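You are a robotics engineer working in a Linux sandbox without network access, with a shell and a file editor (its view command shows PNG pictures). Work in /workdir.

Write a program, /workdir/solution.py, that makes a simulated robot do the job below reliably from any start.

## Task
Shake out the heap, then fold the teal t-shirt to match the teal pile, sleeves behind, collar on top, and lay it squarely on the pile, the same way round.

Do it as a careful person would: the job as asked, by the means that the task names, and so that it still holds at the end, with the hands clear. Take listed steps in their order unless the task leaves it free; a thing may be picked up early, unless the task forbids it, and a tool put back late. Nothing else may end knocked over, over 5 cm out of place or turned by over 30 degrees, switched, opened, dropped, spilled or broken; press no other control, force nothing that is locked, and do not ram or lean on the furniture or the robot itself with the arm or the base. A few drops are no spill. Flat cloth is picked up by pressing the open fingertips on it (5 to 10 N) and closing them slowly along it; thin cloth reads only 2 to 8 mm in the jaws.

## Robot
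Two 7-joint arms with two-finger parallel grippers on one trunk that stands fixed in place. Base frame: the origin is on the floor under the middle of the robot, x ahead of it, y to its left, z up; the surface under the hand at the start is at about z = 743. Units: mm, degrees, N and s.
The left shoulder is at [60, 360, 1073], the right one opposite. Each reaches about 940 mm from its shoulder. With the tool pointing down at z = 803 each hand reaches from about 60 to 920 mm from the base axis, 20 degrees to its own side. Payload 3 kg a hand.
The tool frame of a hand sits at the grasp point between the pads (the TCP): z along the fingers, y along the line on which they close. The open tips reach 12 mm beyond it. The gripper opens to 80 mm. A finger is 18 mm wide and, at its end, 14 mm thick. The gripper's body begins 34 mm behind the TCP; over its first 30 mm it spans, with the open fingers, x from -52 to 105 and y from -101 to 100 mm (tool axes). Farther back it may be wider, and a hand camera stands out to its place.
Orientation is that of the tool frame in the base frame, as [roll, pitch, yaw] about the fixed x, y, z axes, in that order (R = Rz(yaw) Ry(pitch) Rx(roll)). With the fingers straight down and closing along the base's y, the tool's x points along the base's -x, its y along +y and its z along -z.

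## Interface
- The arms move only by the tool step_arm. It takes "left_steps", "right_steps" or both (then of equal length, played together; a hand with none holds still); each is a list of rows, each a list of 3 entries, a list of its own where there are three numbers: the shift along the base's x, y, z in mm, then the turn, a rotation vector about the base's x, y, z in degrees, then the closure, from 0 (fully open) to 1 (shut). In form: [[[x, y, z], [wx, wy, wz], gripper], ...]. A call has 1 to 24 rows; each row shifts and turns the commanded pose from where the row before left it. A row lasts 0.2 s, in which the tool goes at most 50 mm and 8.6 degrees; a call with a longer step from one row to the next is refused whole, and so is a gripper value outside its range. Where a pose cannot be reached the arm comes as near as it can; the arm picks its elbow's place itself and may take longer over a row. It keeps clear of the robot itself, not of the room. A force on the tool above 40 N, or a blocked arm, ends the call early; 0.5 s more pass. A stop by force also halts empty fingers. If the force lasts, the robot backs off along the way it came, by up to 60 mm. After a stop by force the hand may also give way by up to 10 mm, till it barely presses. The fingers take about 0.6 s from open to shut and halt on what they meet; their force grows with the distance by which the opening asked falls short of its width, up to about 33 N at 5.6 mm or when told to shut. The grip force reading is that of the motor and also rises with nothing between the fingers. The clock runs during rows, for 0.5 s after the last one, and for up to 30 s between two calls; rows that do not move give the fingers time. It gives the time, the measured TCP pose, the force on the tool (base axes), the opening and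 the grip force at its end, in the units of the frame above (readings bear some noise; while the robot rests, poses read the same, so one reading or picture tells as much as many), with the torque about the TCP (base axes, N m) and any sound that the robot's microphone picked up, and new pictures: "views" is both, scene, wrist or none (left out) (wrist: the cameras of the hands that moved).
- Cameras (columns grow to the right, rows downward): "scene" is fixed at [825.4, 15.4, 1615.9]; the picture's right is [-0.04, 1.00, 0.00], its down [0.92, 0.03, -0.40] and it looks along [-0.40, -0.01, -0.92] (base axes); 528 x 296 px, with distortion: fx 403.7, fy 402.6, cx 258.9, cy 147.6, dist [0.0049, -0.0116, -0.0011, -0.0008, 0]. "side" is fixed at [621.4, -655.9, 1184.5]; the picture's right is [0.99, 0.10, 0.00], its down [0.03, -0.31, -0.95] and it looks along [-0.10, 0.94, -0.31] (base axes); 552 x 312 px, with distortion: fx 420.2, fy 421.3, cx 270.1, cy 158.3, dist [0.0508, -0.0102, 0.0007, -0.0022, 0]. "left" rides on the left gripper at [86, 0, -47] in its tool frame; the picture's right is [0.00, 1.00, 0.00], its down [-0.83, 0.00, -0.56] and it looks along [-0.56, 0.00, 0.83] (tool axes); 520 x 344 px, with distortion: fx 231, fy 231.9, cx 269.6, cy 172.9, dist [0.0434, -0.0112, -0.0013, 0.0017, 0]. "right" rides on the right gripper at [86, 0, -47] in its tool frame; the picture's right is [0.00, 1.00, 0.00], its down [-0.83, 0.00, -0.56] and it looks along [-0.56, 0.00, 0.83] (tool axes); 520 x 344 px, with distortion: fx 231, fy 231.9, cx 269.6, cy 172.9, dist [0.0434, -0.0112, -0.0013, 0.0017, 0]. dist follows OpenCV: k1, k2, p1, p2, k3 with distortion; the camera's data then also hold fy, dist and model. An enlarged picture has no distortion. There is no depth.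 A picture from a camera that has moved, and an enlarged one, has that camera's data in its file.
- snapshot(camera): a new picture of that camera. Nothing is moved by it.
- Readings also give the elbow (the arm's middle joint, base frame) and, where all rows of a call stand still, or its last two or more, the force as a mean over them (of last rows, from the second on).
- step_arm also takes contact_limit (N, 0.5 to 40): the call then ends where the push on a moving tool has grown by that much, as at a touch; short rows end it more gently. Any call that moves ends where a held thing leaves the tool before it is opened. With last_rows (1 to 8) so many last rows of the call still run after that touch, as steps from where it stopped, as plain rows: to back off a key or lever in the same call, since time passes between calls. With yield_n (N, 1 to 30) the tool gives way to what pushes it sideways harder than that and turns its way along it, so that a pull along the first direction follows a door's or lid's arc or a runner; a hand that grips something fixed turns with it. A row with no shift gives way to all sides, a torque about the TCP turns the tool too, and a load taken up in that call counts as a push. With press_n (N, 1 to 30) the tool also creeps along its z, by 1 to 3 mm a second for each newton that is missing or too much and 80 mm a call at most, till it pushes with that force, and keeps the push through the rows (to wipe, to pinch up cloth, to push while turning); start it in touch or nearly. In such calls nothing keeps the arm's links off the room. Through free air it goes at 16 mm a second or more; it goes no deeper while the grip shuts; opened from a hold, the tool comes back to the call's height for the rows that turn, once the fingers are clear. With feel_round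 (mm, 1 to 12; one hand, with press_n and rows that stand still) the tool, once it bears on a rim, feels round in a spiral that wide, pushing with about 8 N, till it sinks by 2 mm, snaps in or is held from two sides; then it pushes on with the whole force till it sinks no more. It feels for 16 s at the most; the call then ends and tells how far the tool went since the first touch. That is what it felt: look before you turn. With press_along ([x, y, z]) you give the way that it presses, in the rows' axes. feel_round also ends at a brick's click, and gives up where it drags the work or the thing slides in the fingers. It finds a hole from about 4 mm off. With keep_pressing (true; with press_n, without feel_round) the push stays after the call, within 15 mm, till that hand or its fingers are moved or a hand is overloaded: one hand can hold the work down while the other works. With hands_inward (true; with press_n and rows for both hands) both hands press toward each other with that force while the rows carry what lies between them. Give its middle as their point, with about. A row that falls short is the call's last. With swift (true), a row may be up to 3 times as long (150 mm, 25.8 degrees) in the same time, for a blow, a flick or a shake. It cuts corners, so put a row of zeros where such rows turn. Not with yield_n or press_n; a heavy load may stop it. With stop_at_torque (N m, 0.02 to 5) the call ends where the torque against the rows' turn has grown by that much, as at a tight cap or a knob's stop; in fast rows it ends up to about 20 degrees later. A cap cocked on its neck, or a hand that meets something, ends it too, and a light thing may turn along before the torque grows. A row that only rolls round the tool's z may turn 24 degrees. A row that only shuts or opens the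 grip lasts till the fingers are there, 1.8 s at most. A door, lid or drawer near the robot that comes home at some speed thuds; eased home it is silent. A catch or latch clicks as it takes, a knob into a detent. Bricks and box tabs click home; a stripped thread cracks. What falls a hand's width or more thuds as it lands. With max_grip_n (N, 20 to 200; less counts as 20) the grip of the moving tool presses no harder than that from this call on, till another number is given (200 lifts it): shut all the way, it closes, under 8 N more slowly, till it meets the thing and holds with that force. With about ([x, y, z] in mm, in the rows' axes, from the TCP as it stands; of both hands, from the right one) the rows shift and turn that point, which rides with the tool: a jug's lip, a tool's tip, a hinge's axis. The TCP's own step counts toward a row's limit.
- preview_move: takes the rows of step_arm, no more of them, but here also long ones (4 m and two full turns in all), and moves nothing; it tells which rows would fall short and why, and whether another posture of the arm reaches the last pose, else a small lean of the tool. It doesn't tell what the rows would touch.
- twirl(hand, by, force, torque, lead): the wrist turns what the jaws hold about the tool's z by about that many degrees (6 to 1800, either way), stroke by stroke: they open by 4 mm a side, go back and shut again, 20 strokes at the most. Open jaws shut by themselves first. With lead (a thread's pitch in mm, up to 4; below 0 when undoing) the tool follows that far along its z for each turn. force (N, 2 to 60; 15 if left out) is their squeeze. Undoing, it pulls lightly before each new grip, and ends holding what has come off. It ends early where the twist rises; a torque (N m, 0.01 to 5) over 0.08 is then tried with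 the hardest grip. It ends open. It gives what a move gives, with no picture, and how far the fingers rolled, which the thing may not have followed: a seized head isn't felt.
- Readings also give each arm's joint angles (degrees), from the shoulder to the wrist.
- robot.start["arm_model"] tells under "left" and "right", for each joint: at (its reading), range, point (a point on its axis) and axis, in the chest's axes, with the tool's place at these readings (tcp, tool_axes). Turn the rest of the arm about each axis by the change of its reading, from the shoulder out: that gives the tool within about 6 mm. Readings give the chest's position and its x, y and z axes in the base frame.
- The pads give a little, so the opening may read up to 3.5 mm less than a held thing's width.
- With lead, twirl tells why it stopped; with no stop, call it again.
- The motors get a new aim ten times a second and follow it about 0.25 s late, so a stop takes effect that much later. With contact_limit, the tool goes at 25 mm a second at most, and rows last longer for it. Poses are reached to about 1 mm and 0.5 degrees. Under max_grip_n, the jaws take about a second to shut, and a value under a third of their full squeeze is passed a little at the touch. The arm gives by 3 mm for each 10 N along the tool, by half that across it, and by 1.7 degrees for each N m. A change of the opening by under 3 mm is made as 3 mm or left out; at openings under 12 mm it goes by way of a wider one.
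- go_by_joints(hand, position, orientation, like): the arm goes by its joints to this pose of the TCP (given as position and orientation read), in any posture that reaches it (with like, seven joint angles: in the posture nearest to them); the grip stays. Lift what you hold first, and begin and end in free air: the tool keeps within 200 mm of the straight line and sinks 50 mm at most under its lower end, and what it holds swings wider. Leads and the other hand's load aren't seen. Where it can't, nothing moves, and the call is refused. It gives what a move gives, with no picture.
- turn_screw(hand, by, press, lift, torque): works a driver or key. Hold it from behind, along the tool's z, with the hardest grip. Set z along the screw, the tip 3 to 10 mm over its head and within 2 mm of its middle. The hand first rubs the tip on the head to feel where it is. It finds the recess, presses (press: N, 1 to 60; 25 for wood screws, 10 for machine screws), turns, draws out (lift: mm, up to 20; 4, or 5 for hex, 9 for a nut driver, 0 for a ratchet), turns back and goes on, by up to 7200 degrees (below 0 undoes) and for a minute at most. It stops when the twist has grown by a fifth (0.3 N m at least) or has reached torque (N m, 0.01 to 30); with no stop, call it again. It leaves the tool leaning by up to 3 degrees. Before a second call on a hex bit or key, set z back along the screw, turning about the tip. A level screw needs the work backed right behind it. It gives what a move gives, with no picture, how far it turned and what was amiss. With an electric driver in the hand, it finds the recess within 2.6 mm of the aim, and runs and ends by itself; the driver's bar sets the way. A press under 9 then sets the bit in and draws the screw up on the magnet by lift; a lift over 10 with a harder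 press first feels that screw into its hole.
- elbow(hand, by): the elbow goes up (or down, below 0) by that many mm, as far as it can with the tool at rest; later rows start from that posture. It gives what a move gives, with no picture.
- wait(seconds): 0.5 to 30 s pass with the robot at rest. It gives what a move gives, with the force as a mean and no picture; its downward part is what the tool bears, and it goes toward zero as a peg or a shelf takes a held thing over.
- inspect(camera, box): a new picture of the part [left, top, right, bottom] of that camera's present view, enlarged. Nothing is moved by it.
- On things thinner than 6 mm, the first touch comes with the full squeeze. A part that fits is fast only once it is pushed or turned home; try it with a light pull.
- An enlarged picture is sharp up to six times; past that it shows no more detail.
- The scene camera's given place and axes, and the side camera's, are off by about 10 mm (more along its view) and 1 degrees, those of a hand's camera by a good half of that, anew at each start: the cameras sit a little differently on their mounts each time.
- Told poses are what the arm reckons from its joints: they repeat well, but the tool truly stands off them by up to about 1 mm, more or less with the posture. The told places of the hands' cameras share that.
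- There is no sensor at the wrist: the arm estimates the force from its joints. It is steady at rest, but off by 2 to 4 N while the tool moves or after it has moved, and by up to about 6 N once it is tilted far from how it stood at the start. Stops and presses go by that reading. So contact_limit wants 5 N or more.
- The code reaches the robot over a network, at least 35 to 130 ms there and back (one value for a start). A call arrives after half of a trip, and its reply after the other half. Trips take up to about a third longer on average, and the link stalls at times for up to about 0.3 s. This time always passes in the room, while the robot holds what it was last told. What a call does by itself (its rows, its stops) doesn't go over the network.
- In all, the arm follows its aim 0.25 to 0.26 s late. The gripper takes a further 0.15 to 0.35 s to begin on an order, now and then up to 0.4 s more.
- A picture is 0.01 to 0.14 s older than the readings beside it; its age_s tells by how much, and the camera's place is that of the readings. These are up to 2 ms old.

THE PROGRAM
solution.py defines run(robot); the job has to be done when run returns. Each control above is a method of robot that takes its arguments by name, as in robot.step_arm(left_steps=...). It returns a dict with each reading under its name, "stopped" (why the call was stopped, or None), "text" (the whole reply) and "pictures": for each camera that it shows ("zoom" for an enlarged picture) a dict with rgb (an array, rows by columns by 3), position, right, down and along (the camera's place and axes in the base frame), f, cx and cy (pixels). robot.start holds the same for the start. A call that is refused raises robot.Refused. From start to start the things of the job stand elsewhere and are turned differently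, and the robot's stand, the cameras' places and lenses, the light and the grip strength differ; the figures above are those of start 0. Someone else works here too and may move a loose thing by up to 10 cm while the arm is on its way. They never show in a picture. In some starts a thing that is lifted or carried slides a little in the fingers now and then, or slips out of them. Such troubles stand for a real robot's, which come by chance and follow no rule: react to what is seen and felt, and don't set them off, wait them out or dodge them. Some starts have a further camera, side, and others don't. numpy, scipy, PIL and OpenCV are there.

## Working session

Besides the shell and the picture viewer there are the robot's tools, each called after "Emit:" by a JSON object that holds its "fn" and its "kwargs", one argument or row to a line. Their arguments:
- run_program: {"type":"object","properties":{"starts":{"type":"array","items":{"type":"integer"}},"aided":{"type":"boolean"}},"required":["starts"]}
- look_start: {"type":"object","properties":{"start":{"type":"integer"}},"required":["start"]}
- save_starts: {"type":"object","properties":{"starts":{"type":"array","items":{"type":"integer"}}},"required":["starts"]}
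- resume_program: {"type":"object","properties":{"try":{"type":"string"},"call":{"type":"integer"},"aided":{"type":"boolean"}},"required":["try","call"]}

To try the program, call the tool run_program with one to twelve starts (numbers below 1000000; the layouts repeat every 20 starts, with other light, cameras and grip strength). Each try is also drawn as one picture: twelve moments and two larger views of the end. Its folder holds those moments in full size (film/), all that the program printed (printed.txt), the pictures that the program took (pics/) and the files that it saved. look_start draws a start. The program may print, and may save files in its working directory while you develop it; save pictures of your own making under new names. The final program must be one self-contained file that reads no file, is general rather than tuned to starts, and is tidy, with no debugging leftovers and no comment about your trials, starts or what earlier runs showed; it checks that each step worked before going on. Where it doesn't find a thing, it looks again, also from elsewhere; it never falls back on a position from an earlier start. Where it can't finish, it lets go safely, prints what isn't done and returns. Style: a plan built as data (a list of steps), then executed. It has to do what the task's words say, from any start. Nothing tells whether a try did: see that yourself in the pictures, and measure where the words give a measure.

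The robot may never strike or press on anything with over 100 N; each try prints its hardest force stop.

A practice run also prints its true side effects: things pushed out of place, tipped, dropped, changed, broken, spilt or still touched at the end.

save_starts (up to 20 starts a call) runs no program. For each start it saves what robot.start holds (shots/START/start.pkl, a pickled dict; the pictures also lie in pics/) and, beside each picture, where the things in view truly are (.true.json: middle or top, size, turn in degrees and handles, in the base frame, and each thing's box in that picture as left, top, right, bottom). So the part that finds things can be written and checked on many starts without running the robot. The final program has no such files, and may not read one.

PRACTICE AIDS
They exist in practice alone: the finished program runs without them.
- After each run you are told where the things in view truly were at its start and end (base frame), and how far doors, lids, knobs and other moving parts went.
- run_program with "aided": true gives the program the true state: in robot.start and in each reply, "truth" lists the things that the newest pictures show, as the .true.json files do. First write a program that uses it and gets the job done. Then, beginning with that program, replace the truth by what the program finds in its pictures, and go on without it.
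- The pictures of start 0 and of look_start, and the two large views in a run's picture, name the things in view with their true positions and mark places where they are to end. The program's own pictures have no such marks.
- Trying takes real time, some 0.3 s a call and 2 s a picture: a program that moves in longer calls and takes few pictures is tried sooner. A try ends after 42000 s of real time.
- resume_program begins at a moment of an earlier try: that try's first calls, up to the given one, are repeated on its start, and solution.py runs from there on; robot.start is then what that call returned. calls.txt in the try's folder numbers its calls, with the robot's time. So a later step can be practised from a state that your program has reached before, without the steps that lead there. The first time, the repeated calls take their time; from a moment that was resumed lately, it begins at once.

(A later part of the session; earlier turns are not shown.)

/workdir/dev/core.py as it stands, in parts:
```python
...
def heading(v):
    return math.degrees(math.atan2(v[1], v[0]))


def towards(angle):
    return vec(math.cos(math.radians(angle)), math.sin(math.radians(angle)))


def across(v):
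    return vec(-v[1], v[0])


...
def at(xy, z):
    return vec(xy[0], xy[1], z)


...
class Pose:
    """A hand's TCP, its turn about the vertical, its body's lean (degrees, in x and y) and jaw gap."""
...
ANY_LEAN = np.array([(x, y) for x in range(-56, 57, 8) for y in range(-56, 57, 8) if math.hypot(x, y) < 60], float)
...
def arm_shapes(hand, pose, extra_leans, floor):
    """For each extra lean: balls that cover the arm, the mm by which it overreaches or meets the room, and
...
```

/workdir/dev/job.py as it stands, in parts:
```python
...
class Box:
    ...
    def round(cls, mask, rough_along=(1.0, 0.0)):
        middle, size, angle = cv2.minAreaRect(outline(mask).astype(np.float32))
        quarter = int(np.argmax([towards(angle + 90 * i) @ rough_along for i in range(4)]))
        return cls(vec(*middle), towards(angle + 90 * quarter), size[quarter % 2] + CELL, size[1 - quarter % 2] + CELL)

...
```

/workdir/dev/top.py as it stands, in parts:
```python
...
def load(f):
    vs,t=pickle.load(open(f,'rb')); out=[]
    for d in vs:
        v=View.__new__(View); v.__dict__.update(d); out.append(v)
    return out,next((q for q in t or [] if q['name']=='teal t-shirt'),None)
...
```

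```bash
cd /workdir; cat dev/c1.py; cat dev/dbg.py dev/ids.py dev/mock.py tmp/m.py
```

```text
VAR={0:(48,0,9,(15,50,10,7)),1:(90,90,9,(20,44,14,7)),3:(140,0,0,(10,44,14,10)),6:(48,90,0,(15,60,22,7)),
     14:(90,0,12,(20,36,8,10)),16:(140,90,12,(0,44,14,10)),4:(48,0,0,(12,60,14,7)),8:(90,90,9,(22,56,22,10)),9:(70,0,9,(15,40,10,7)),
     2:(70,0,9,(15,50,14,7)),5:(70,90,9,(15,50,14,7)),10:(70,0,9,(15,50,14,7))}
NLOOK=[0]
def keep(job,name,views):
    NLOOK[0]+=1
    t=LAST[0].get('truth')
    pickle.dump(([vars(v) for v in views],t),open('L%02d_%s.pkl'%(NLOOK[0],name),'wb'))
    return next((q for q in t or [] if q['name']=='teal t-shirt'),None)
def look(job,name):
    views=job.views_from(*LOOKS); t=keep(job,name,views)
    log('LOOK',NLOOK[0],name,t)
    return views,job.shirt_in(views),t
def lay_hem(job,tips,u,face_up,step):
    yh=float(np.clip(min(job.pile.point(a*115,b*95)[1] for a in(1,-1) for b in(1,-1))-440,-295,-280))
    front=heading(u)+(0 if face_up else 180)
    def way(hold):
        job.hem=vec(550,-335) if hold.line>90 else vec(500,yh)
        return job.hem+(0,445),job.hem+(0,15)
    job.spread(tips,lambda low,taken:wrap(low.line+(-90-front),90),way,330,step)
def fold_side(job,H,u,sg,sleeve,sleeve_out,cl,half=97.,hemw=157.):
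    w=across(u); hd=heading(u); a=H+u*20+w*sg*(hemw-18); b=sleeve-20*sleeve_out
    grips=[Grip(p,0,hd+cl,30.,0.,base_at(p)) for p in (a,b)]
    route=lambda pinch,taken:folding(pinch,{h:t.xy-2*w*((t.xy-H)@w-sg*half) for h,t in taken.items()},TABLE_Z+30,lean=12)
    job.carry(route(*job.pinch(grips,route)),step=60); job.let_go()
def fold_hem(job,box,tilt):
    u=box.along; hd=heading(u)
    grips=[Grip(p,hd+180,hd+180,44.,tilt,base_at(p)+(0 if tilt else 4)) for p in (box.point(-box.length/2+12,sg*(box.width/2-18)) for sg in (1,-1))]
    drag=u*max(box.point(-box.length/2,0)[1]+385,15)
    def route(pinch,taken):
        drawn={h:replace(p,p=p.p+at(-drag,16),gap=0.) for h,p in pinch.items()}
        return [drawn]+folding(drawn,{h:t.xy+u*(box.length-12-32)-drag for h,t in taken.items()},TABLE_Z+40)
    job.carry(route(*job.pinch(grips,route)),step=60); job.let_go()
def onto_pile(job,box,tilt,gap,inset,press):
    u=box.along; hd=heading(u); pile=job.pile; L=box.length-inset
    grips=[Grip(p,hd,hd,gap,tilt,base_at(p)+(0 if tilt else 8)) for p in (box.point(box.length/2-10-inset,sg*(box.width/2-20)) for sg in (1,-1))]
    near=-pile.length/2+2; floor=PILE_Z+14
    def stages(pinch,taken):
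        low=Hold.of(pinch); line=wrap(low.line+heading(pile.along)-hd+180,90)
        up=low.to(low.middle[:2]-u*90,PILE_Z+L+45)
        over=low.to(pile.point(near-15,0),PILE_Z+L+40,line=line)
        way=[]; right=None
        for t in np.linspace(0,1,9):
            poses=over.to(pile.point(near-15+t*(L+10),0),PILE_Z+32+(L-32)*(1-t)**0.85).poses()
            if right is None or can_reach('right',poses['right'],floor): right=poses['right']
            way.append({'left':poses['left'],'right':right})
        apart=lambda w:[{'left':p['left'],'right':replace(p['right'],lean=(0,-28))} for p in w]
        return [low.to(low.middle[:2]-u*15,TABLE_Z+70).poses()]+apart([up.poses()]+up.way_to(up.to(vec(590,up.middle[1]),up.middle[2],line=line))),apart([over.poses()]),apart(way)
    lift,travel,way=stages(*job.pinch(grips,lambda p,t:sum(stages(p,t),[]),press))
    job.carry(lift,step=70); job.carry(travel,step=80); job.carry(way,step=50,floor=floor); job.let_go()
def dry(job):
    global TABLE_Z,PILE_Z
    arms=job.arms; go=arms.go; play=arms.play
    def play2(hands,path,options):
        options={k:v for k,v in options.items() if k not in('press_n','contact_limit')}
        t=arms.reply['time_s']; st=play(hands,path,options)
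        log('      rows',len(path),'extra %.1f'%(arms.reply['time_s']-t-0.2*len(path)),{h:(round(norm(np.array(arms.reply[h+'_position'])-path[-1][h].p)),round(path[-1][h].yaw),np.round(path[-1][h].lean).tolist()) for h in hands})
        return st
    arms.play=play2; arms.opening=lambda h:max(float(arms.reply[h+'_opening']),2.)
    job.survey(); TABLE_Z+=125; PILE_Z+=40
    me=layout(job.robot); rot=[0,25,-25,80,-80,50,-50][me%7]
    u=towards(180+rot); c=vec(640,-110); w=across(u)
    for face in (False,True)[::1 if me%2 else -1]:
        job.views_from(*LOOKS)
        try: lay_hem(job,[Tip(c+sg*157*w,unit(sg*w-u),.25) for sg in(1,-1)],u,face,70)
        except Trouble as e: log('TROUBLE',e)
    H=job.hem; u=vec(0,1)
    for sg in (1,-1):
        job.views_from(LOOKS[0]); fold_side(job,H,u,sg,H+u*310+across(u)*sg*248,across(u)*sg,90*(me%2))
    job.views_from(LOOKS[0]); fold_hem(job,Box(H+u*205,u,410,189),9)
    job.views_from(LOOKS[0]); onto_pile(job,Box(vec(H[0],-385+305),u,210,189),15,50,14,7); job.look_at_pile()
def main(robot):
    job=Job(robot); me=layout(robot)
    if DRY: return dry(job)
    step,cl,hem_tilt,scoop=VAR[me]; log(me,VAR[me])
    views=job.survey(); t=keep(job,'survey',views); log(job.pile,job.mounts)
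    pv=job.look_at_pile(); keep(job,'pile',pv); job.pile=find_pile(pv) or job.pile; log(job.pile)
    mask=job.shirt_in(views); hem_done=False
    for op in range(6):
        tips=tips_of(closed(mask,16)); C=np.array(t['own_corners'])[:,:2]; N=np.array(t['neck'][:2])
        up=(C[1]-C[0])[0]*(N-C[0])[1]-(C[1]-C[0])[1]*(N-C[0])[0]>0
        near=[min(tips,key=lambda p:norm(p.xy-c)) for c in C[:2]]
        u=across(unit(C[0]-C[1])); u=u*np.sign(u@(GRID[mask].mean(0)-C[0]))
        log('tips',[(p.xy.tolist(),round(p.filled,2)) for p in tips],'yellow',(yellow_map(views,746)&closed(mask,50)).sum(),'up',up)
        if hem_done and not up and (N-C[0])@u>360 and norm(C[0]-C[1])>270: break
        try:
            if op and norm(C[0]-C[1])>255 and all(norm(p.xy-c)<35 for p,c in zip(near,C)):
                log('HEM OP'); lay_hem(job,near,u,u@across(C[1]-C[0])>0,step); hem_done=True
            else:
                pair=max(itertools.combinations(tips,2),key=lambda p:norm(p[0].xy-p[1].xy)-250*(p[0].filled+p[1].filled))
                if len(job.let_go_at)==2 and min(p[0] for p in job.let_go_at)<420:
                    a,b=job.let_go_at; n=across(unit(a-b))
                    far=max(tips,key=lambda p:abs((p.xy-a)@n)-200*p.filled)
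                    old=[p for p in tips if min(norm(p.xy-a),norm(p.xy-b))<55 and norm(p.xy-far.xy)>170]
                    if old: pair=far,max(old,key=lambda p:norm(p.xy-far.xy)-900*p.filled)
                log('OP',pair); job.spread(pair,lambda low,taken:90.,lambda hold:(vec(790,-100),vec(365,-100)),600,70); hem_done=False
            log('span',job.span)
        except Trouble as e:
            log('TROUBLE',e); job.let_go(); job.let_go_at=[]
        views,mask,t=look(job,'op%d'%op)
    else: return
    H=C[:2].mean(0); u=unit(u+unit(N-H)); w=across(u)
    for sg in (1,-1):
        edge=outline(mask); s,a=(edge-H)@u,(edge-H)@w*sg
        tip=edge[np.argmax(np.where(s>200,a+0.35*s,-1e9))]; pts=GRID[mask]; out=unit(tip-pts[np.linalg.norm(pts-tip,axis=1)<35].mean(0))
        hemw=float(np.max(a[(s>10)&(s<40)])); log('FOLD',sg,H,u,tip,out,hemw)
        fold_side(job,H,u,sg,tip,out,cl,hemw=hemw); views,mask,t=look(job,'side%d'%sg)
    box=Box.round(cv2.morphologyEx(mask.astype(np.uint8),cv2.MORPH_OPEN,disc(20)),u); log(box)
    fold_hem(job,box,hem_tilt); views,mask,t=look(job,'half')
    box=Box.round(cv2.morphologyEx(mask.astype(np.uint8),cv2.MORPH_OPEN,disc(20)),u); log(box)
    pv=job.look_at_pile(); keep(job,'pile',pv); job.pile=find_pile(pv) or job.pile; log(job.pile)
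    onto_pile(job,box,*scoop)
    log(keep(job,'end',job.look_at_pile()+job.views_from(SURVEY[1])))
def run(robot):
    try: main(Spy(robot,11000))
    except Late: log('late')
    except Exception: log(traceback.format_exc()); print('error')
import time, pickle, traceback
T0=time.time()
LOG=open('log.txt','w')
def log(*a): print(*a,file=LOG,flush=True)
def layout(robot):
    p=robot.start['left_position']; return min(IDS,key=lambda s:abs(IDS[s][0]-p[0])+abs(IDS[s][1]-p[1]))
class Late(BaseException): pass
VIEWS='both'; CPU=[0]; NCALL=[0]; LAST=[None]
def shirt_truth(reply):
    return next((t for t in reply.get('truth') or [] if t['name']=='teal t-shirt'),None)
def note(reply,tag):
    st=(reply['stopped'] or '')[:160]
    f=lambda h:'%s %s F%s o%.1f E%s'%(h[0],[round(v) if i<2 else v for i,v in enumerate(reply[h+'_position'])],reply[h+'_force'],reply[h+'_opening'],[round(v) for v in reply.get(h+'_elbow')])
    log('[%d %5.0fs %6.1f] %s | %s | %s %s'%(NCALL[0],time.time()-T0,reply['time_s'],tag,f('left'),f('right'),st))
    log('      J',[[round(v) for v in reply[h+'_joint angles']] for h in ('left','right')])
    t=shirt_truth(reply); x=[l for l in reply['text'].split('\n') if 'short' in l or 'sound' in l or 'could' in l]
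    if x: log('      X',x)
    if t: log('      T',[[int(v) for v in c] for c in t['own_corners']+[t['neck']]],'open',t['lies_open'],'top',t['top_z'])
class Spy:
    def __init__(s,robot,limit): s.r=robot; s.start=robot.start; s.Refused=robot.Refused; s.limit=limit
    def __getattr__(s,name):
        fn=getattr(s.r,name)
        def call(**kw):
            if time.time()-T0>s.limit: raise Late()
            if name=='step_arm': VIEWS and kw.setdefault('views',VIEWS)
            NCALL[0]+=1
            cpu=time.process_time()-CPU[0]; r=fn(**kw); LAST[0]=r; CPU[0]=time.process_time()
            if name in('step_arm','wait','go_by_joints','elbow'):
                who=[f.name for f in traceback.extract_stack()[:-1] if f.name not in('go','play2','carry','play','send','run','call','main','<module>','_run_code','_run_module_as_main','run_path','_run_module_code')][-2:]
                n=len(kw.get('left_steps') or kw.get('right_steps') or [])
                note(r,'/'.join(who)+' n%d c%.1f '%(n,cpu)+' '.join(k for k in kw if k not in('left_steps','right_steps','views','position','orientation')))
            return r
        return call
IDS={0: [451.0, 258.6], 1: [641.4, 240.7], 2: [484.7, 213.3], 3: [521.0, 139.7], 4: [529.3, 174.9], 5: [572.3, 273.9], 6: [549.4, 181.4], 7: [466.6, 219.1], 8: [581.9, 191.4], 9: [609.5, 333.9], 10: [628.6, 228.0], 11: [613.4, 276.7], 12: [531.3, 174.1], 13: [629.0, 203.6], 14: [561.5, 152.4], 15: [504.7, 233.3], 16: [583.5, 281.8], 17: [508.5, 297.4], 18: [525.9, 129.9], 19: [549.4, 193.0]}
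"""Kinematic stand-in without cloth: checks rows, reach and clearances."""
import pickle,numpy as np,sys,runpy
from scipy.spatial.transform import Rotation as Rot
class Refused(Exception): pass
class Mock:
    Refused=Refused
    def __init__(s,start,G,pics):
        s.start=pickle.load(open(f'/workdir/shots/{start}/start.pkl','rb')); s.G=G; s.pics=pics; s.n=0
        s.r={k:v for k,v in s.start.items() if k!='pictures'}
        s.start['truth']=pics(0,'left')[1]
    def step_arm(s,**kw):
        G=s.G; r=s.r=dict(s.r); n=len(kw.get('left_steps') or kw.get('right_steps')); assert 1<=n<=24
        k=3 if kw.get('swift') else 1; worst=[1e9,0,1e9]
        for i in range(n):
            for h in ('left','right'):
                if h+'_steps' not in kw: continue
                d,w,g=kw[h+'_steps'][i]; assert np.linalg.norm(d)<=50*k and np.linalg.norm(w)<=8.6*k and 0<=g<=1
                r[h+'_position']=(np.array(r[h+'_position'])+d).round(2).tolist()
                r[h+'_orientation']=(Rot.from_rotvec(w,degrees=True)*Rot.from_euler('xyz',r[h+'_orientation'],degrees=True)).as_euler('xyz',degrees=True).tolist()
                r[h+'_opening']=max(80*(1-g),3)
        r['time_s']+=0.2*n+0.65; r['stopped']=None
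        return r
    def snapshot(s,camera):
        p,t=s.pics(s.n//2,camera); s.n+=1
        return dict(s.r,pictures={camera:p},truth=t)
    def go_by_joints(s,**kw): return s.r
    def elbow(s,**kw): return s.r
    def preview_move(s,**kw): return 0
    def inspect(s,**kw): return s.r
    def wait(s,seconds): s.r=dict(s.r,time_s=s.r['time_s']+seconds); return s.r
import sys,os,time; sys.path.insert(0,'/workdir/dev'); os.chdir('/workdir/tmp')
from mock import *
import importlib.util
for s in map(int,sys.argv[1:]):
    sp=importlib.util.spec_from_file_location('sol','/workdir/solution.py'); m=importlib.util.module_from_spec(sp); sys.modules['sol']=m; sp.loader.exec_module(m); G=vars(m)
    def pics(i,h):
        p,hh,mm,t=pickle.load(open(f'/workdir/runs/004_start{s}/s{min(i,2)}_{h}.pkl','rb')) if i<4 or not os.path.exists(f'/workdir/runs/004_start{s}/a_{h}.pkl') else pickle.load(open(f'/workdir/runs/004_start{s}/a_{h}.pkl','rb'))
        return p,t
    t=time.time(); r=Mock(s,G,pics); G['run'](r); print(s,r.r['time_s'],time.time()-t)
    L=open('log.txt').read()
    if 'Traceback' in L: print(L[-900:])
    print([l for l in L.split('\n') if 'TROUBLE' in l])
```

```bash
cd /workdir; cat dev/top.py tmp/lib.py tmp/h2.py tmp/p.py tmp/c.py; ls runs | tail -15; ls runs/019_start6 | head -30
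```

```text
"""usage: top.py run starts(comma) namepattern [scale] -> v/t.png"""
import sys,glob,pickle,re
exec(open('/workdir/dev/core.py').read())
def load(f):
    vs,t=pickle.load(open(f,'rb')); out=[]
    for d in vs:
        v=View.__new__(View); v.__dict__.update(d); out.append(v)
    return out,next((q for q in t or [] if q['name']=='teal t-shirt'),None)
def top(views,z,c,half,res=1.0):
    xs=np.arange(c[0]+half[0],c[0]-half[0],-res); ys=np.arange(c[1]+half[1],c[1]-half[1],-res)
    P=np.stack(np.meshgrid(xs,ys,indexing='ij')+(np.full((len(xs),len(ys)),z),),-1)
    acc=np.zeros(P.shape[:2]+(3,)); W=np.zeros(P.shape[:2])
    for v in views:
        px=v.project(P).astype(np.float32)
        ok=cv2.remap(v.unhidden().astype(np.float32),px[...,0],px[...,1],cv2.INTER_LINEAR)>0.99
        d=P-v.place; r=np.linalg.norm(d,axis=-1); w=ok*(-d[...,2]/r)**8/(r/400)**16
        acc+=w[...,None]*cv2.remap(v.rgb,px[...,0],px[...,1],cv2.INTER_CUBIC); W+=w
    im=(acc/np.maximum(W,1e-30)[...,None]); im=(255*(im/255)**0.75).astype(np.uint8)
    return np.ascontiguousarray(im),lambda p:(int((c[1]+half[1]-p[1])/res),int((c[0]+half[0]-p[0])/res))
def sheet(ims,cols):
    while len(ims)%cols: ims.append(np.zeros_like(ims[0]))
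    return np.vstack([np.hstack(ims[i:i+cols]) for i in range(0,len(ims),cols)])
if __name__=='__main__':
    ims=[]; res=float(sys.argv[4]) if len(sys.argv)>4 else 1.6; half=eval(sys.argv[5]) if len(sys.argv)>5 else (300,320)
    for s in sys.argv[2].split(','):
        for f in sorted(glob.glob(f'/workdir/runs/{sys.argv[1]}_start{s}/L*.pkl')):
            if not re.search(sys.argv[3],f.split('/')[-1]): continue
            views,t=load(f); pile='pile' in f or 'end' in f
            c=(630,300) if pile else (560,-80)
            im,px=top(views[:1] if pile else views,785 if pile else 748,c,half,res)
            if t and not 'pile' in f:
                for p,n in zip(t['own_corners']+[t['neck']],['H1','H2','S1','S2','N']): cv2.circle(im,px(p),2,(255,0,0),-1); cv2.putText(im,n,px(p),0,0.35,(255,255,0),1)
            cv2.putText(im,'%s %s %d,%d'%(s,f.split('/')[-1][:-4],c[0],c[1]),(3,12),0,0.42,(255,255,255),1); ims.append(im)
    cv2.imwrite('/workdir/v/t.png',sheet(ims,max(1,min(len(ims),1650//ims[0].shape[1])))[...,::-1])
import sys,glob,pickle,re,os
log=print
for f in ('core','moves','job'): exec(open(f'/workdir/dev/{f}.py').read())
src=open('/workdir/dev/top.py').read(); exec(src[src.index('def load'):src.index("if __name__")])
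_P={}
def pile_of(f):
    d=os.path.dirname(f)
    if d not in _P: _P[d]=find_pile(load(sorted(glob.glob(d+'/L*_pile.pkl'))[0])[0])
    return _P[d]
def mask_of(f):
    views,t=load(f); j=Job.__new__(Job); j.pile=pile_of(f); return views,j.shirt_in(views),t
exec(open('/workdir/tmp/lib.py').read())
def stitch(views,a,b,u):
    pts=a+np.linspace(0.15,0.85,40)[:,None,None]*(b-a)+np.arange(-24,45.)[:,None]*u
    out=[]
    for v in views:
        px=v.project(np.dstack([pts,np.full(pts.shape[:2],746.)])).astype(np.float32)
        get=lambda im:cv2.remap(im.astype(np.float32),px[...,0],px[...,1],cv2.INTER_LINEAR)
        ok=get(v.unhidden()).min(1)>0.99
        if ok.sum()<15: continue
        teal=get(v.tealness())[ok]; g=np.log(get(v.rgb[...,1])[ok]+5)
        e=np.argmax(teal>0.5*np.median(teal[:,-15:]),1); e=np.clip(ndimage.median_filter(e,5),0,42)
        prof=np.median(g[np.arange(len(e))[:,None],e[:,None]+np.arange(26)],0)
        d=np.arange(10,19); dip=np.minimum(prof[d-5],prof[d+5])-prof[d]
        out.append((round(float(dip.max())*100,1),int(d[dip.argmax()])))
    return out
for f in sorted(glob.glob('/workdir/runs/019*/L*op*.pkl')):
    views,mask,t=mask_of(f); m=closed(mask,16); tips=tips_of(m); edge=outline(m); C=np.array(t['own_corners'])[:,:2]
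    for a,b in itertools.combinations(tips,2):
        L=norm(a.xy-b.xy)
        if not 240<L<345: continue
        w=unit(b.xy-a.xy); u=across(w); u=u*np.sign(u@(GRID[m].mean(0)-a.xy))
        line=a.xy+np.linspace(.1,.9,20)[:,None]*(b.xy-a.xy); dev=cdist(line,edge).min(1).max()
        if dev>22: continue
        hem=max(min(norm(p.xy-c) for p in(a,b)) for c in C[:2])
        print(f[18:-4],'HEM' if hem<40 else '   ',round(L),'dev',round(dev),'fill %.2f %.2f'%(a.filled,b.filled),stitch(views,a.xy,b.xy,u))
"""p.py run start:call[:cams] ... -> v/t.png ; pictures are numbered by count of picture-giving calls"""
import sys,re,glob,json,cv2,numpy as np,os
def pics(run,s,call):
    L=open(f'/workdir/runs/{run}_start{s}/log.txt').read()
    skip=sum(1 for m in re.finditer(r'^\[(\d+) .*?\] (\S+) n(\d+)',L,re.M) if int(m[1])<call and m[3]=='0')
    return f'/workdir/runs/{run}_start{s}/pics/%03d_'%call
ims=[]; W=int(os.environ.get('W',400))
for a in sys.argv[2:]:
    s,calls,cams=a.split(':')
    for c in calls.split(','):
        for cam in cams:
            f=pics(sys.argv[1],s,int(c))+{'l':'left','r':'right','s':'side','c':'scene'}[cam]+'.png'
            if not os.path.exists(f): continue
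            im=cv2.imread(f); im=(255*(im/255)**0.75).astype(np.uint8); im=cv2.resize(im,(W,int(W*0.64)),interpolation=cv2.INTER_AREA); cv2.putText(im,f'{s}:{c}{cam}',(3,14),0,0.5,(0,255,255),1); ims.append(im)
cols=1640//W
while len(ims)%cols: ims.append(0*ims[0])
cv2.imwrite('/workdir/v/t.png',np.vstack([np.hstack(ims[i:i+cols]) for i in range(0,len(ims),cols)]))
import sys,re,glob
for s in sys.argv[2].split(','):
    L=open(f'/workdir/runs/{sys.argv[1]}_start{s}/log.txt').read().split('\n'); last=0; lt=0; a,b=(map(int,sys.argv[3].split('-')) if len(sys.argv)>3 else (0,999))
    print('==',s); on=False
    for l in L:
        m=re.match(r'\[(\d+) +(\d+)s +([\d.]+)\] (.*?) \| l (.*?) E.*?\| r (.*?) E\[.*?\](.*)',l)
        if m:
            on=a<=int(m[1])<=b
            if on: print(m[1],'%4d'%(int(m[2])-last),'%4.1f'%(float(m[3])-lt),m[4][:38],'|',m[5].replace(' ',''),'|',m[6].replace(' ',''),m[7][:110])
            last=int(m[2]); lt=float(m[3])
        elif on and (l.startswith(('TROUBLE','HEM','span','FOLD','Box','trouble','      X')) or l.startswith('      T') and len(sys.argv)>4): print('   ',l.strip()[:150].replace(', ',','))
018_start3
018_start7
018_start9
019_start0
019_start1
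019_start10
019_start14
019_start16
019_start2
019_start3
019_start4
019_start5
019_start6
019_start8
019_start9
L01_survey.pkl
L02_pile.pkl
L03_op0.pkl
L04_op1.pkl
L05_side1.pkl
L06_side-1.pkl
L07_half.pkl
L08_pile.pkl
L09_end.pkl
calls.txt
film
film.png
log.txt
pics
printed.txt
solution.py
```

```bash
cd /workdir; python3 dev/top.py 019 0,1,3,6,4,8,9 'side-1|half' 1.3 '(290,310)'
```

```text
(no output)
```

View /workdir/v/t.png

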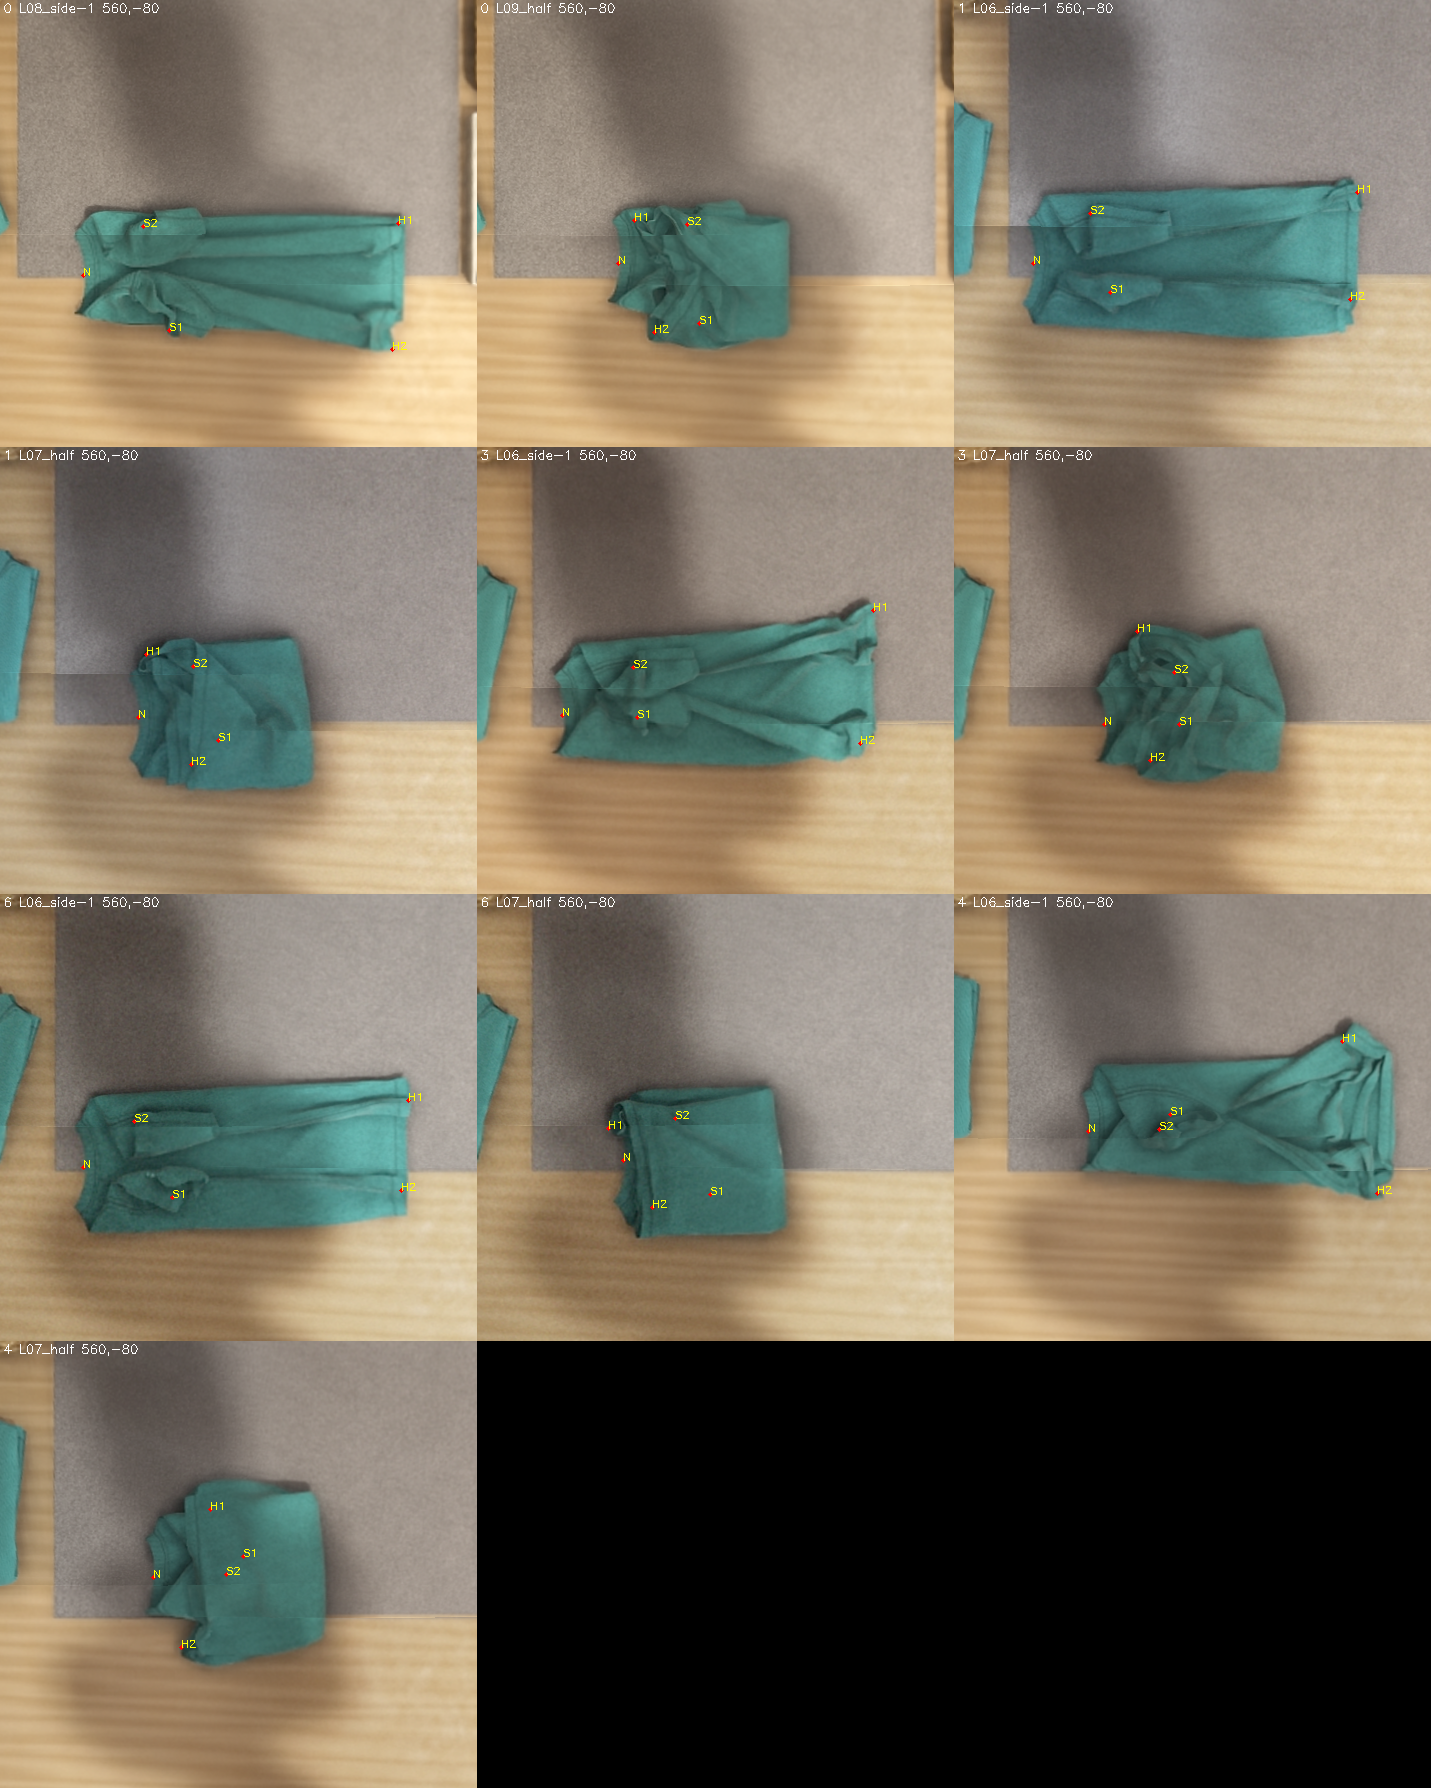

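```bash
cd /workdir; python3 dev/top.py 019 0,1,6 'L02_pile|end' 0.9 '(230,230)'; cat runs/019_start6/printed.txt | head -30; grep -n "LOOK\|Box" runs/019_start6/log.txt | cut -c1-700 | head -8
```

```text
11:Box(middle=array([616.46337891, 288.82931519]), along=array([ 0.97780241, -0.20952909]), length=215.99905395507812, width=183.17283630371094) {'left': array([2.88168942, 1.13637175, 4.62908286, 0.1233016 , 0.73577121,
17:Box(middle=array([618.38446045, 288.56860352]), along=array([ 0.97717638, -0.21242959]), length=218.8481903076172, width=184.43458557128906)
58:LOOK 3 op0 {'name': 'teal t-shirt', 'centre': [442.0, -79.0, 747.0], 'corners': [[340.0, -324.0, 743.0], [619.0, -234.0, 748.0], [620.0, 80.0, 755.0], [368.0, 137.0, 751.0]], 'top_z': 771.0, 'own_corners': [[620.0, 80.0, 755.0], [619.0, -234.0, 748.0], [349.0, -309.0, 746.0], [391.0, 136.0, 745.0]], 'lies_open': 0.66, 'neck': [483.0, -101.0, 748.0]}
99:LOOK 4 op1 {'name': 'teal t-shirt', 'centre': [505.0, -71.0, 747.0], 'corners': [[339.0, 83.0, 754.0], [363.0, -299.0, 746.0], [674.0, -287.0, 751.0], [689.0, 65.0, 767.0]], 'top_z': 771.0, 'own_corners': [[674.0, -287.0, 751.0], [363.0, -299.0, 746.0], [352.0, 2.0, 746.0], [675.0, 37.0, 744.0]], 'lies_open': 0.9, 'neck': [493.0, 127.0, 746.0]}
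127:LOOK 5 side1 {'name': 'teal t-shirt', 'centre': [527.0, -71.0, 748.0], 'corners': [[409.0, 116.0, 751.0], [426.0, -295.0, 745.0], [671.0, -290.0, 750.0], [688.0, 66.0, 767.0]], 'top_z': 772.0, 'own_corners': [[671.0, -290.0, 750.0], [454.0, -288.0, 765.0], [454.0, 7.0, 760.0], [675.0, 37.0, 744.0]], 'lies_open': 0.7, 'neck': [490.0, 124.0, 746.0]}
151:LOOK 6 side-1 {'name': 'teal t-shirt', 'centre': [509.0, -73.0, 750.0], 'corners': [[412.0, 116.0, 751.0], [433.0, -298.0, 745.0], [613.0, -296.0, 755.0], [584.0, 115.0, 748.0]], 'top_z': 773.0, 'own_corners': [[581.0, -301.0, 764.0], [465.0, -292.0, 764.0], [456.0, 6.0, 760.0], [554.0, 55.0, 758.0]], 'lies_open': 0.53, 'neck': [495.0, 122.0, 746.0]}
152:Box(middle=array([507.6769104 , -91.18463135]), along=array([-0.05547002,  0.99846035]), length=435.4427490234375, width=188.71209716796875)
179:LOOK 7 half {'name': 'teal t-shirt', 'centre': [505.0, -68.0, 755.0], 'corners': [[409.0, 27.0, 760.0], [417.0, -166.0, 754.0], [599.0, -151.0, 762.0], [576.0, 53.0, 758.0]], 'top_z': 780.0, 'own_corners': [[545.0, 59.0, 746.0], [442.0, 2.0, 749.0], [459.0, -73.0, 760.0], [558.0, -28.0, 752.0]], 'lies_open': 0.27, 'neck': [503.0, 39.0, 746.0]}
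```

View /workdir/v/t.png

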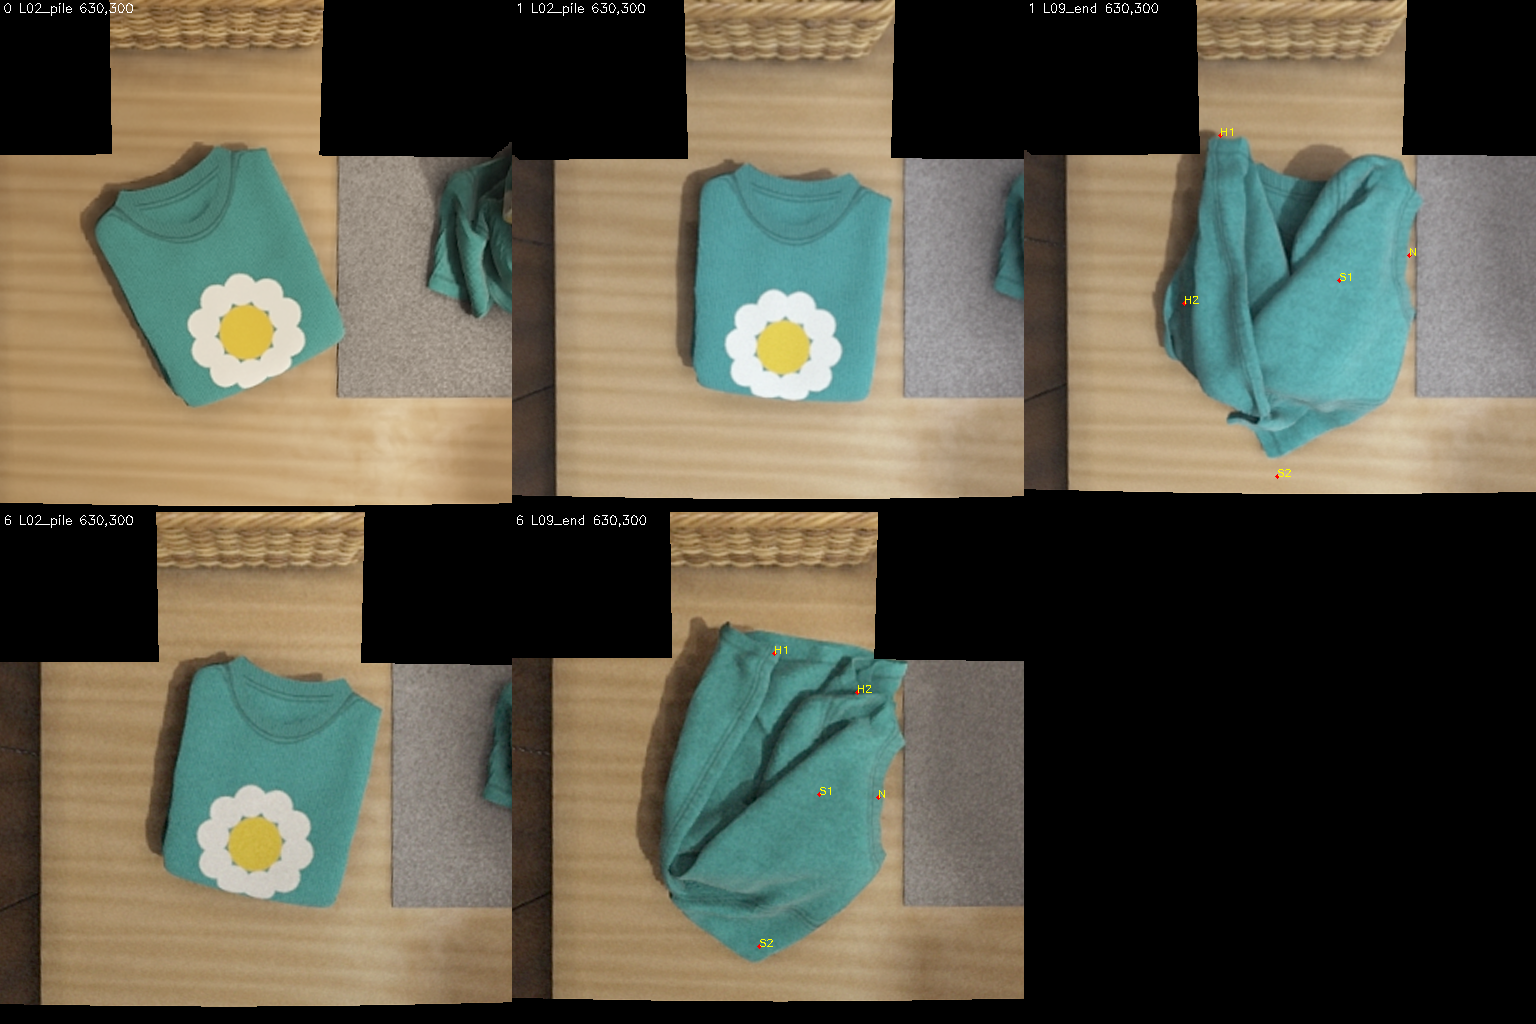

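```bash
cd /workdir; python3 - <<'E'
import json,glob,numpy as np,math
for s in range(20):
    f=sorted(glob.glob(f'shots/{s}/pics/*scene*.true.json'))[0]
    T=json.load(open(f)); T=T if isinstance(T,list) else T.get('things',T)
    p=[t for t in T if 'pile' in t['name'] and 'teal' in t['name']][0]
    if s==0: print(p,[t['name'] for t in T])
    c=np.array((p.get('centre') or p.get('middle') or p.get('top'))[:2]); a=p.get('turn',p.get('yaw'))
    print(s,c,a,p.get('size'))
E
```

```text
Traceback (most recent call last):
  File "<stdin>", line 5, in <module>
IndexError: list index out of range
```

```bash
cd /workdir; ls shots/0/pics; python3 -c "
import json;print(json.dumps(json.load(open('shots/0/pics/000_scene.true.json')))[:1500])"
```

```text
000_left.json
000_left.png
000_left.true.json
000_right.json
000_right.png
000_right.true.json
000_scene.json
000_scene.png
000_scene.true.json
000_side.json
000_side.png
000_side.true.json
{"time_s": 0.0, "things": [{"name": "teal t-shirt", "centre": [673.0, 22.0, 775.0], "corners": [[572.0, 74.0, 746.0], [721.0, -95.0, 752.0], [769.0, -31.0, 768.0], [603.0, 122.0, 747.0]], "top_z": 854.0, "own_corners": [[594.0, 17.0, 744.0], [666.0, 27.0, 744.0], [722.0, -76.0, 744.0], [618.0, 99.0, 744.0]], "lies_open": 0.2, "neck": [757.0, 1.0, 748.0], "box": [205, 197, 310, 292]}, {"name": "folded teal t-shirt", "centre": [617.0, 334.0, 771.0], "size": [189.0, 229.0, 21.0], "yaw": -65.0, "tilt": 0, "foot_top_z": [761.0, 782.0], "box": [353, 164, 471, 281]}, {"name": "folded teal t-shirt", "centre": [624.0, 340.0, 750.0], "size": [189.0, 229.0, 21.0], "yaw": -68.0, "tilt": 0, "foot_top_z": [738.0, 762.0], "box": [373, 234, 470, 283]}]}
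```

```bash
cd /workdir; python3 - <<'E'
import json,glob,numpy as np,math
exec(open('dev/core.py').read())
L=np.array([(x, y) for x in range(-72, 73, 6) for y in range(-72, 73, 6) if math.hypot(x, y) < 72], float)
for s in range(20):
    T=json.load(open(f'shots/{s}/pics/000_scene.true.json'))['things']
    P=[t for t in T if t['name'].startswith('folded teal')]; p=max(P,key=lambda t:t['centre'][2])
    c=np.array(p['centre'][:2]); u=towards(p['yaw']+90); u=u*np.sign(u[0]); w=across(u)
    out=[]
    for off in (-62,-40):
        for leans in (ANY_LEAN,L):
            best=None
            for d in range(60,-120,-2):
                q=c+u*(114+d)+w*off
                if arm_shapes('right',Pose(at(q,1000),heading(u)+90),leans,782)[1].min()<0.5: best=d; break
            out.append(best)
    print(s,c,round(heading(u)),len(P),out)
E
```

```text
0 [617. 334.] 25 2 [-54, -52, -62, -62]
1 [609. 280.] -5 2 [60, 60, 52, 54]
2 [647. 292.] 24 2 [-44, -42, -52, -50]
3 [591. 284.] -9 2 [60, 60, 60, 60]
4 [643. 288.] 0 2 [12, 14, -6, -4]
5 [659. 283.] -3 2 [10, 12, -10, -8]
6 [620. 288.] -13 2 [60, 60, 60, 60]
7 [635. 302.] 14 2 [-24, -22, -38, -36]
8 [618. 276.] 21 2 [-4, -4, -14, -12]
9 [655. 375.] -6 2 [-70, -68, -100, -98]
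10 [633. 301.] 4 2 [0, 2, -16, -14]
11 [634. 294.] -5 2 [34, 36, 12, 14]
12 [597. 290.] -26 2 [60, 60, 60, 60]
13 [613. 334.] -20 2 [60, 60, 58, 60]
14 [637. 336.] -22 2 [60, 60, 28, 30]
15 [645. 332.] 15 2 [-58, -56, -72, -70]
16 [597. 308.] -13 2 [60, 60, 60, 60]
17 [620. 356.] -11 2 [10, 12, -22, -20]
18 [590. 361.] 4 2 [-14, -12, -34, -32]
19 [605. 318.] 23 2 [-30, -28, -38, -38]
```

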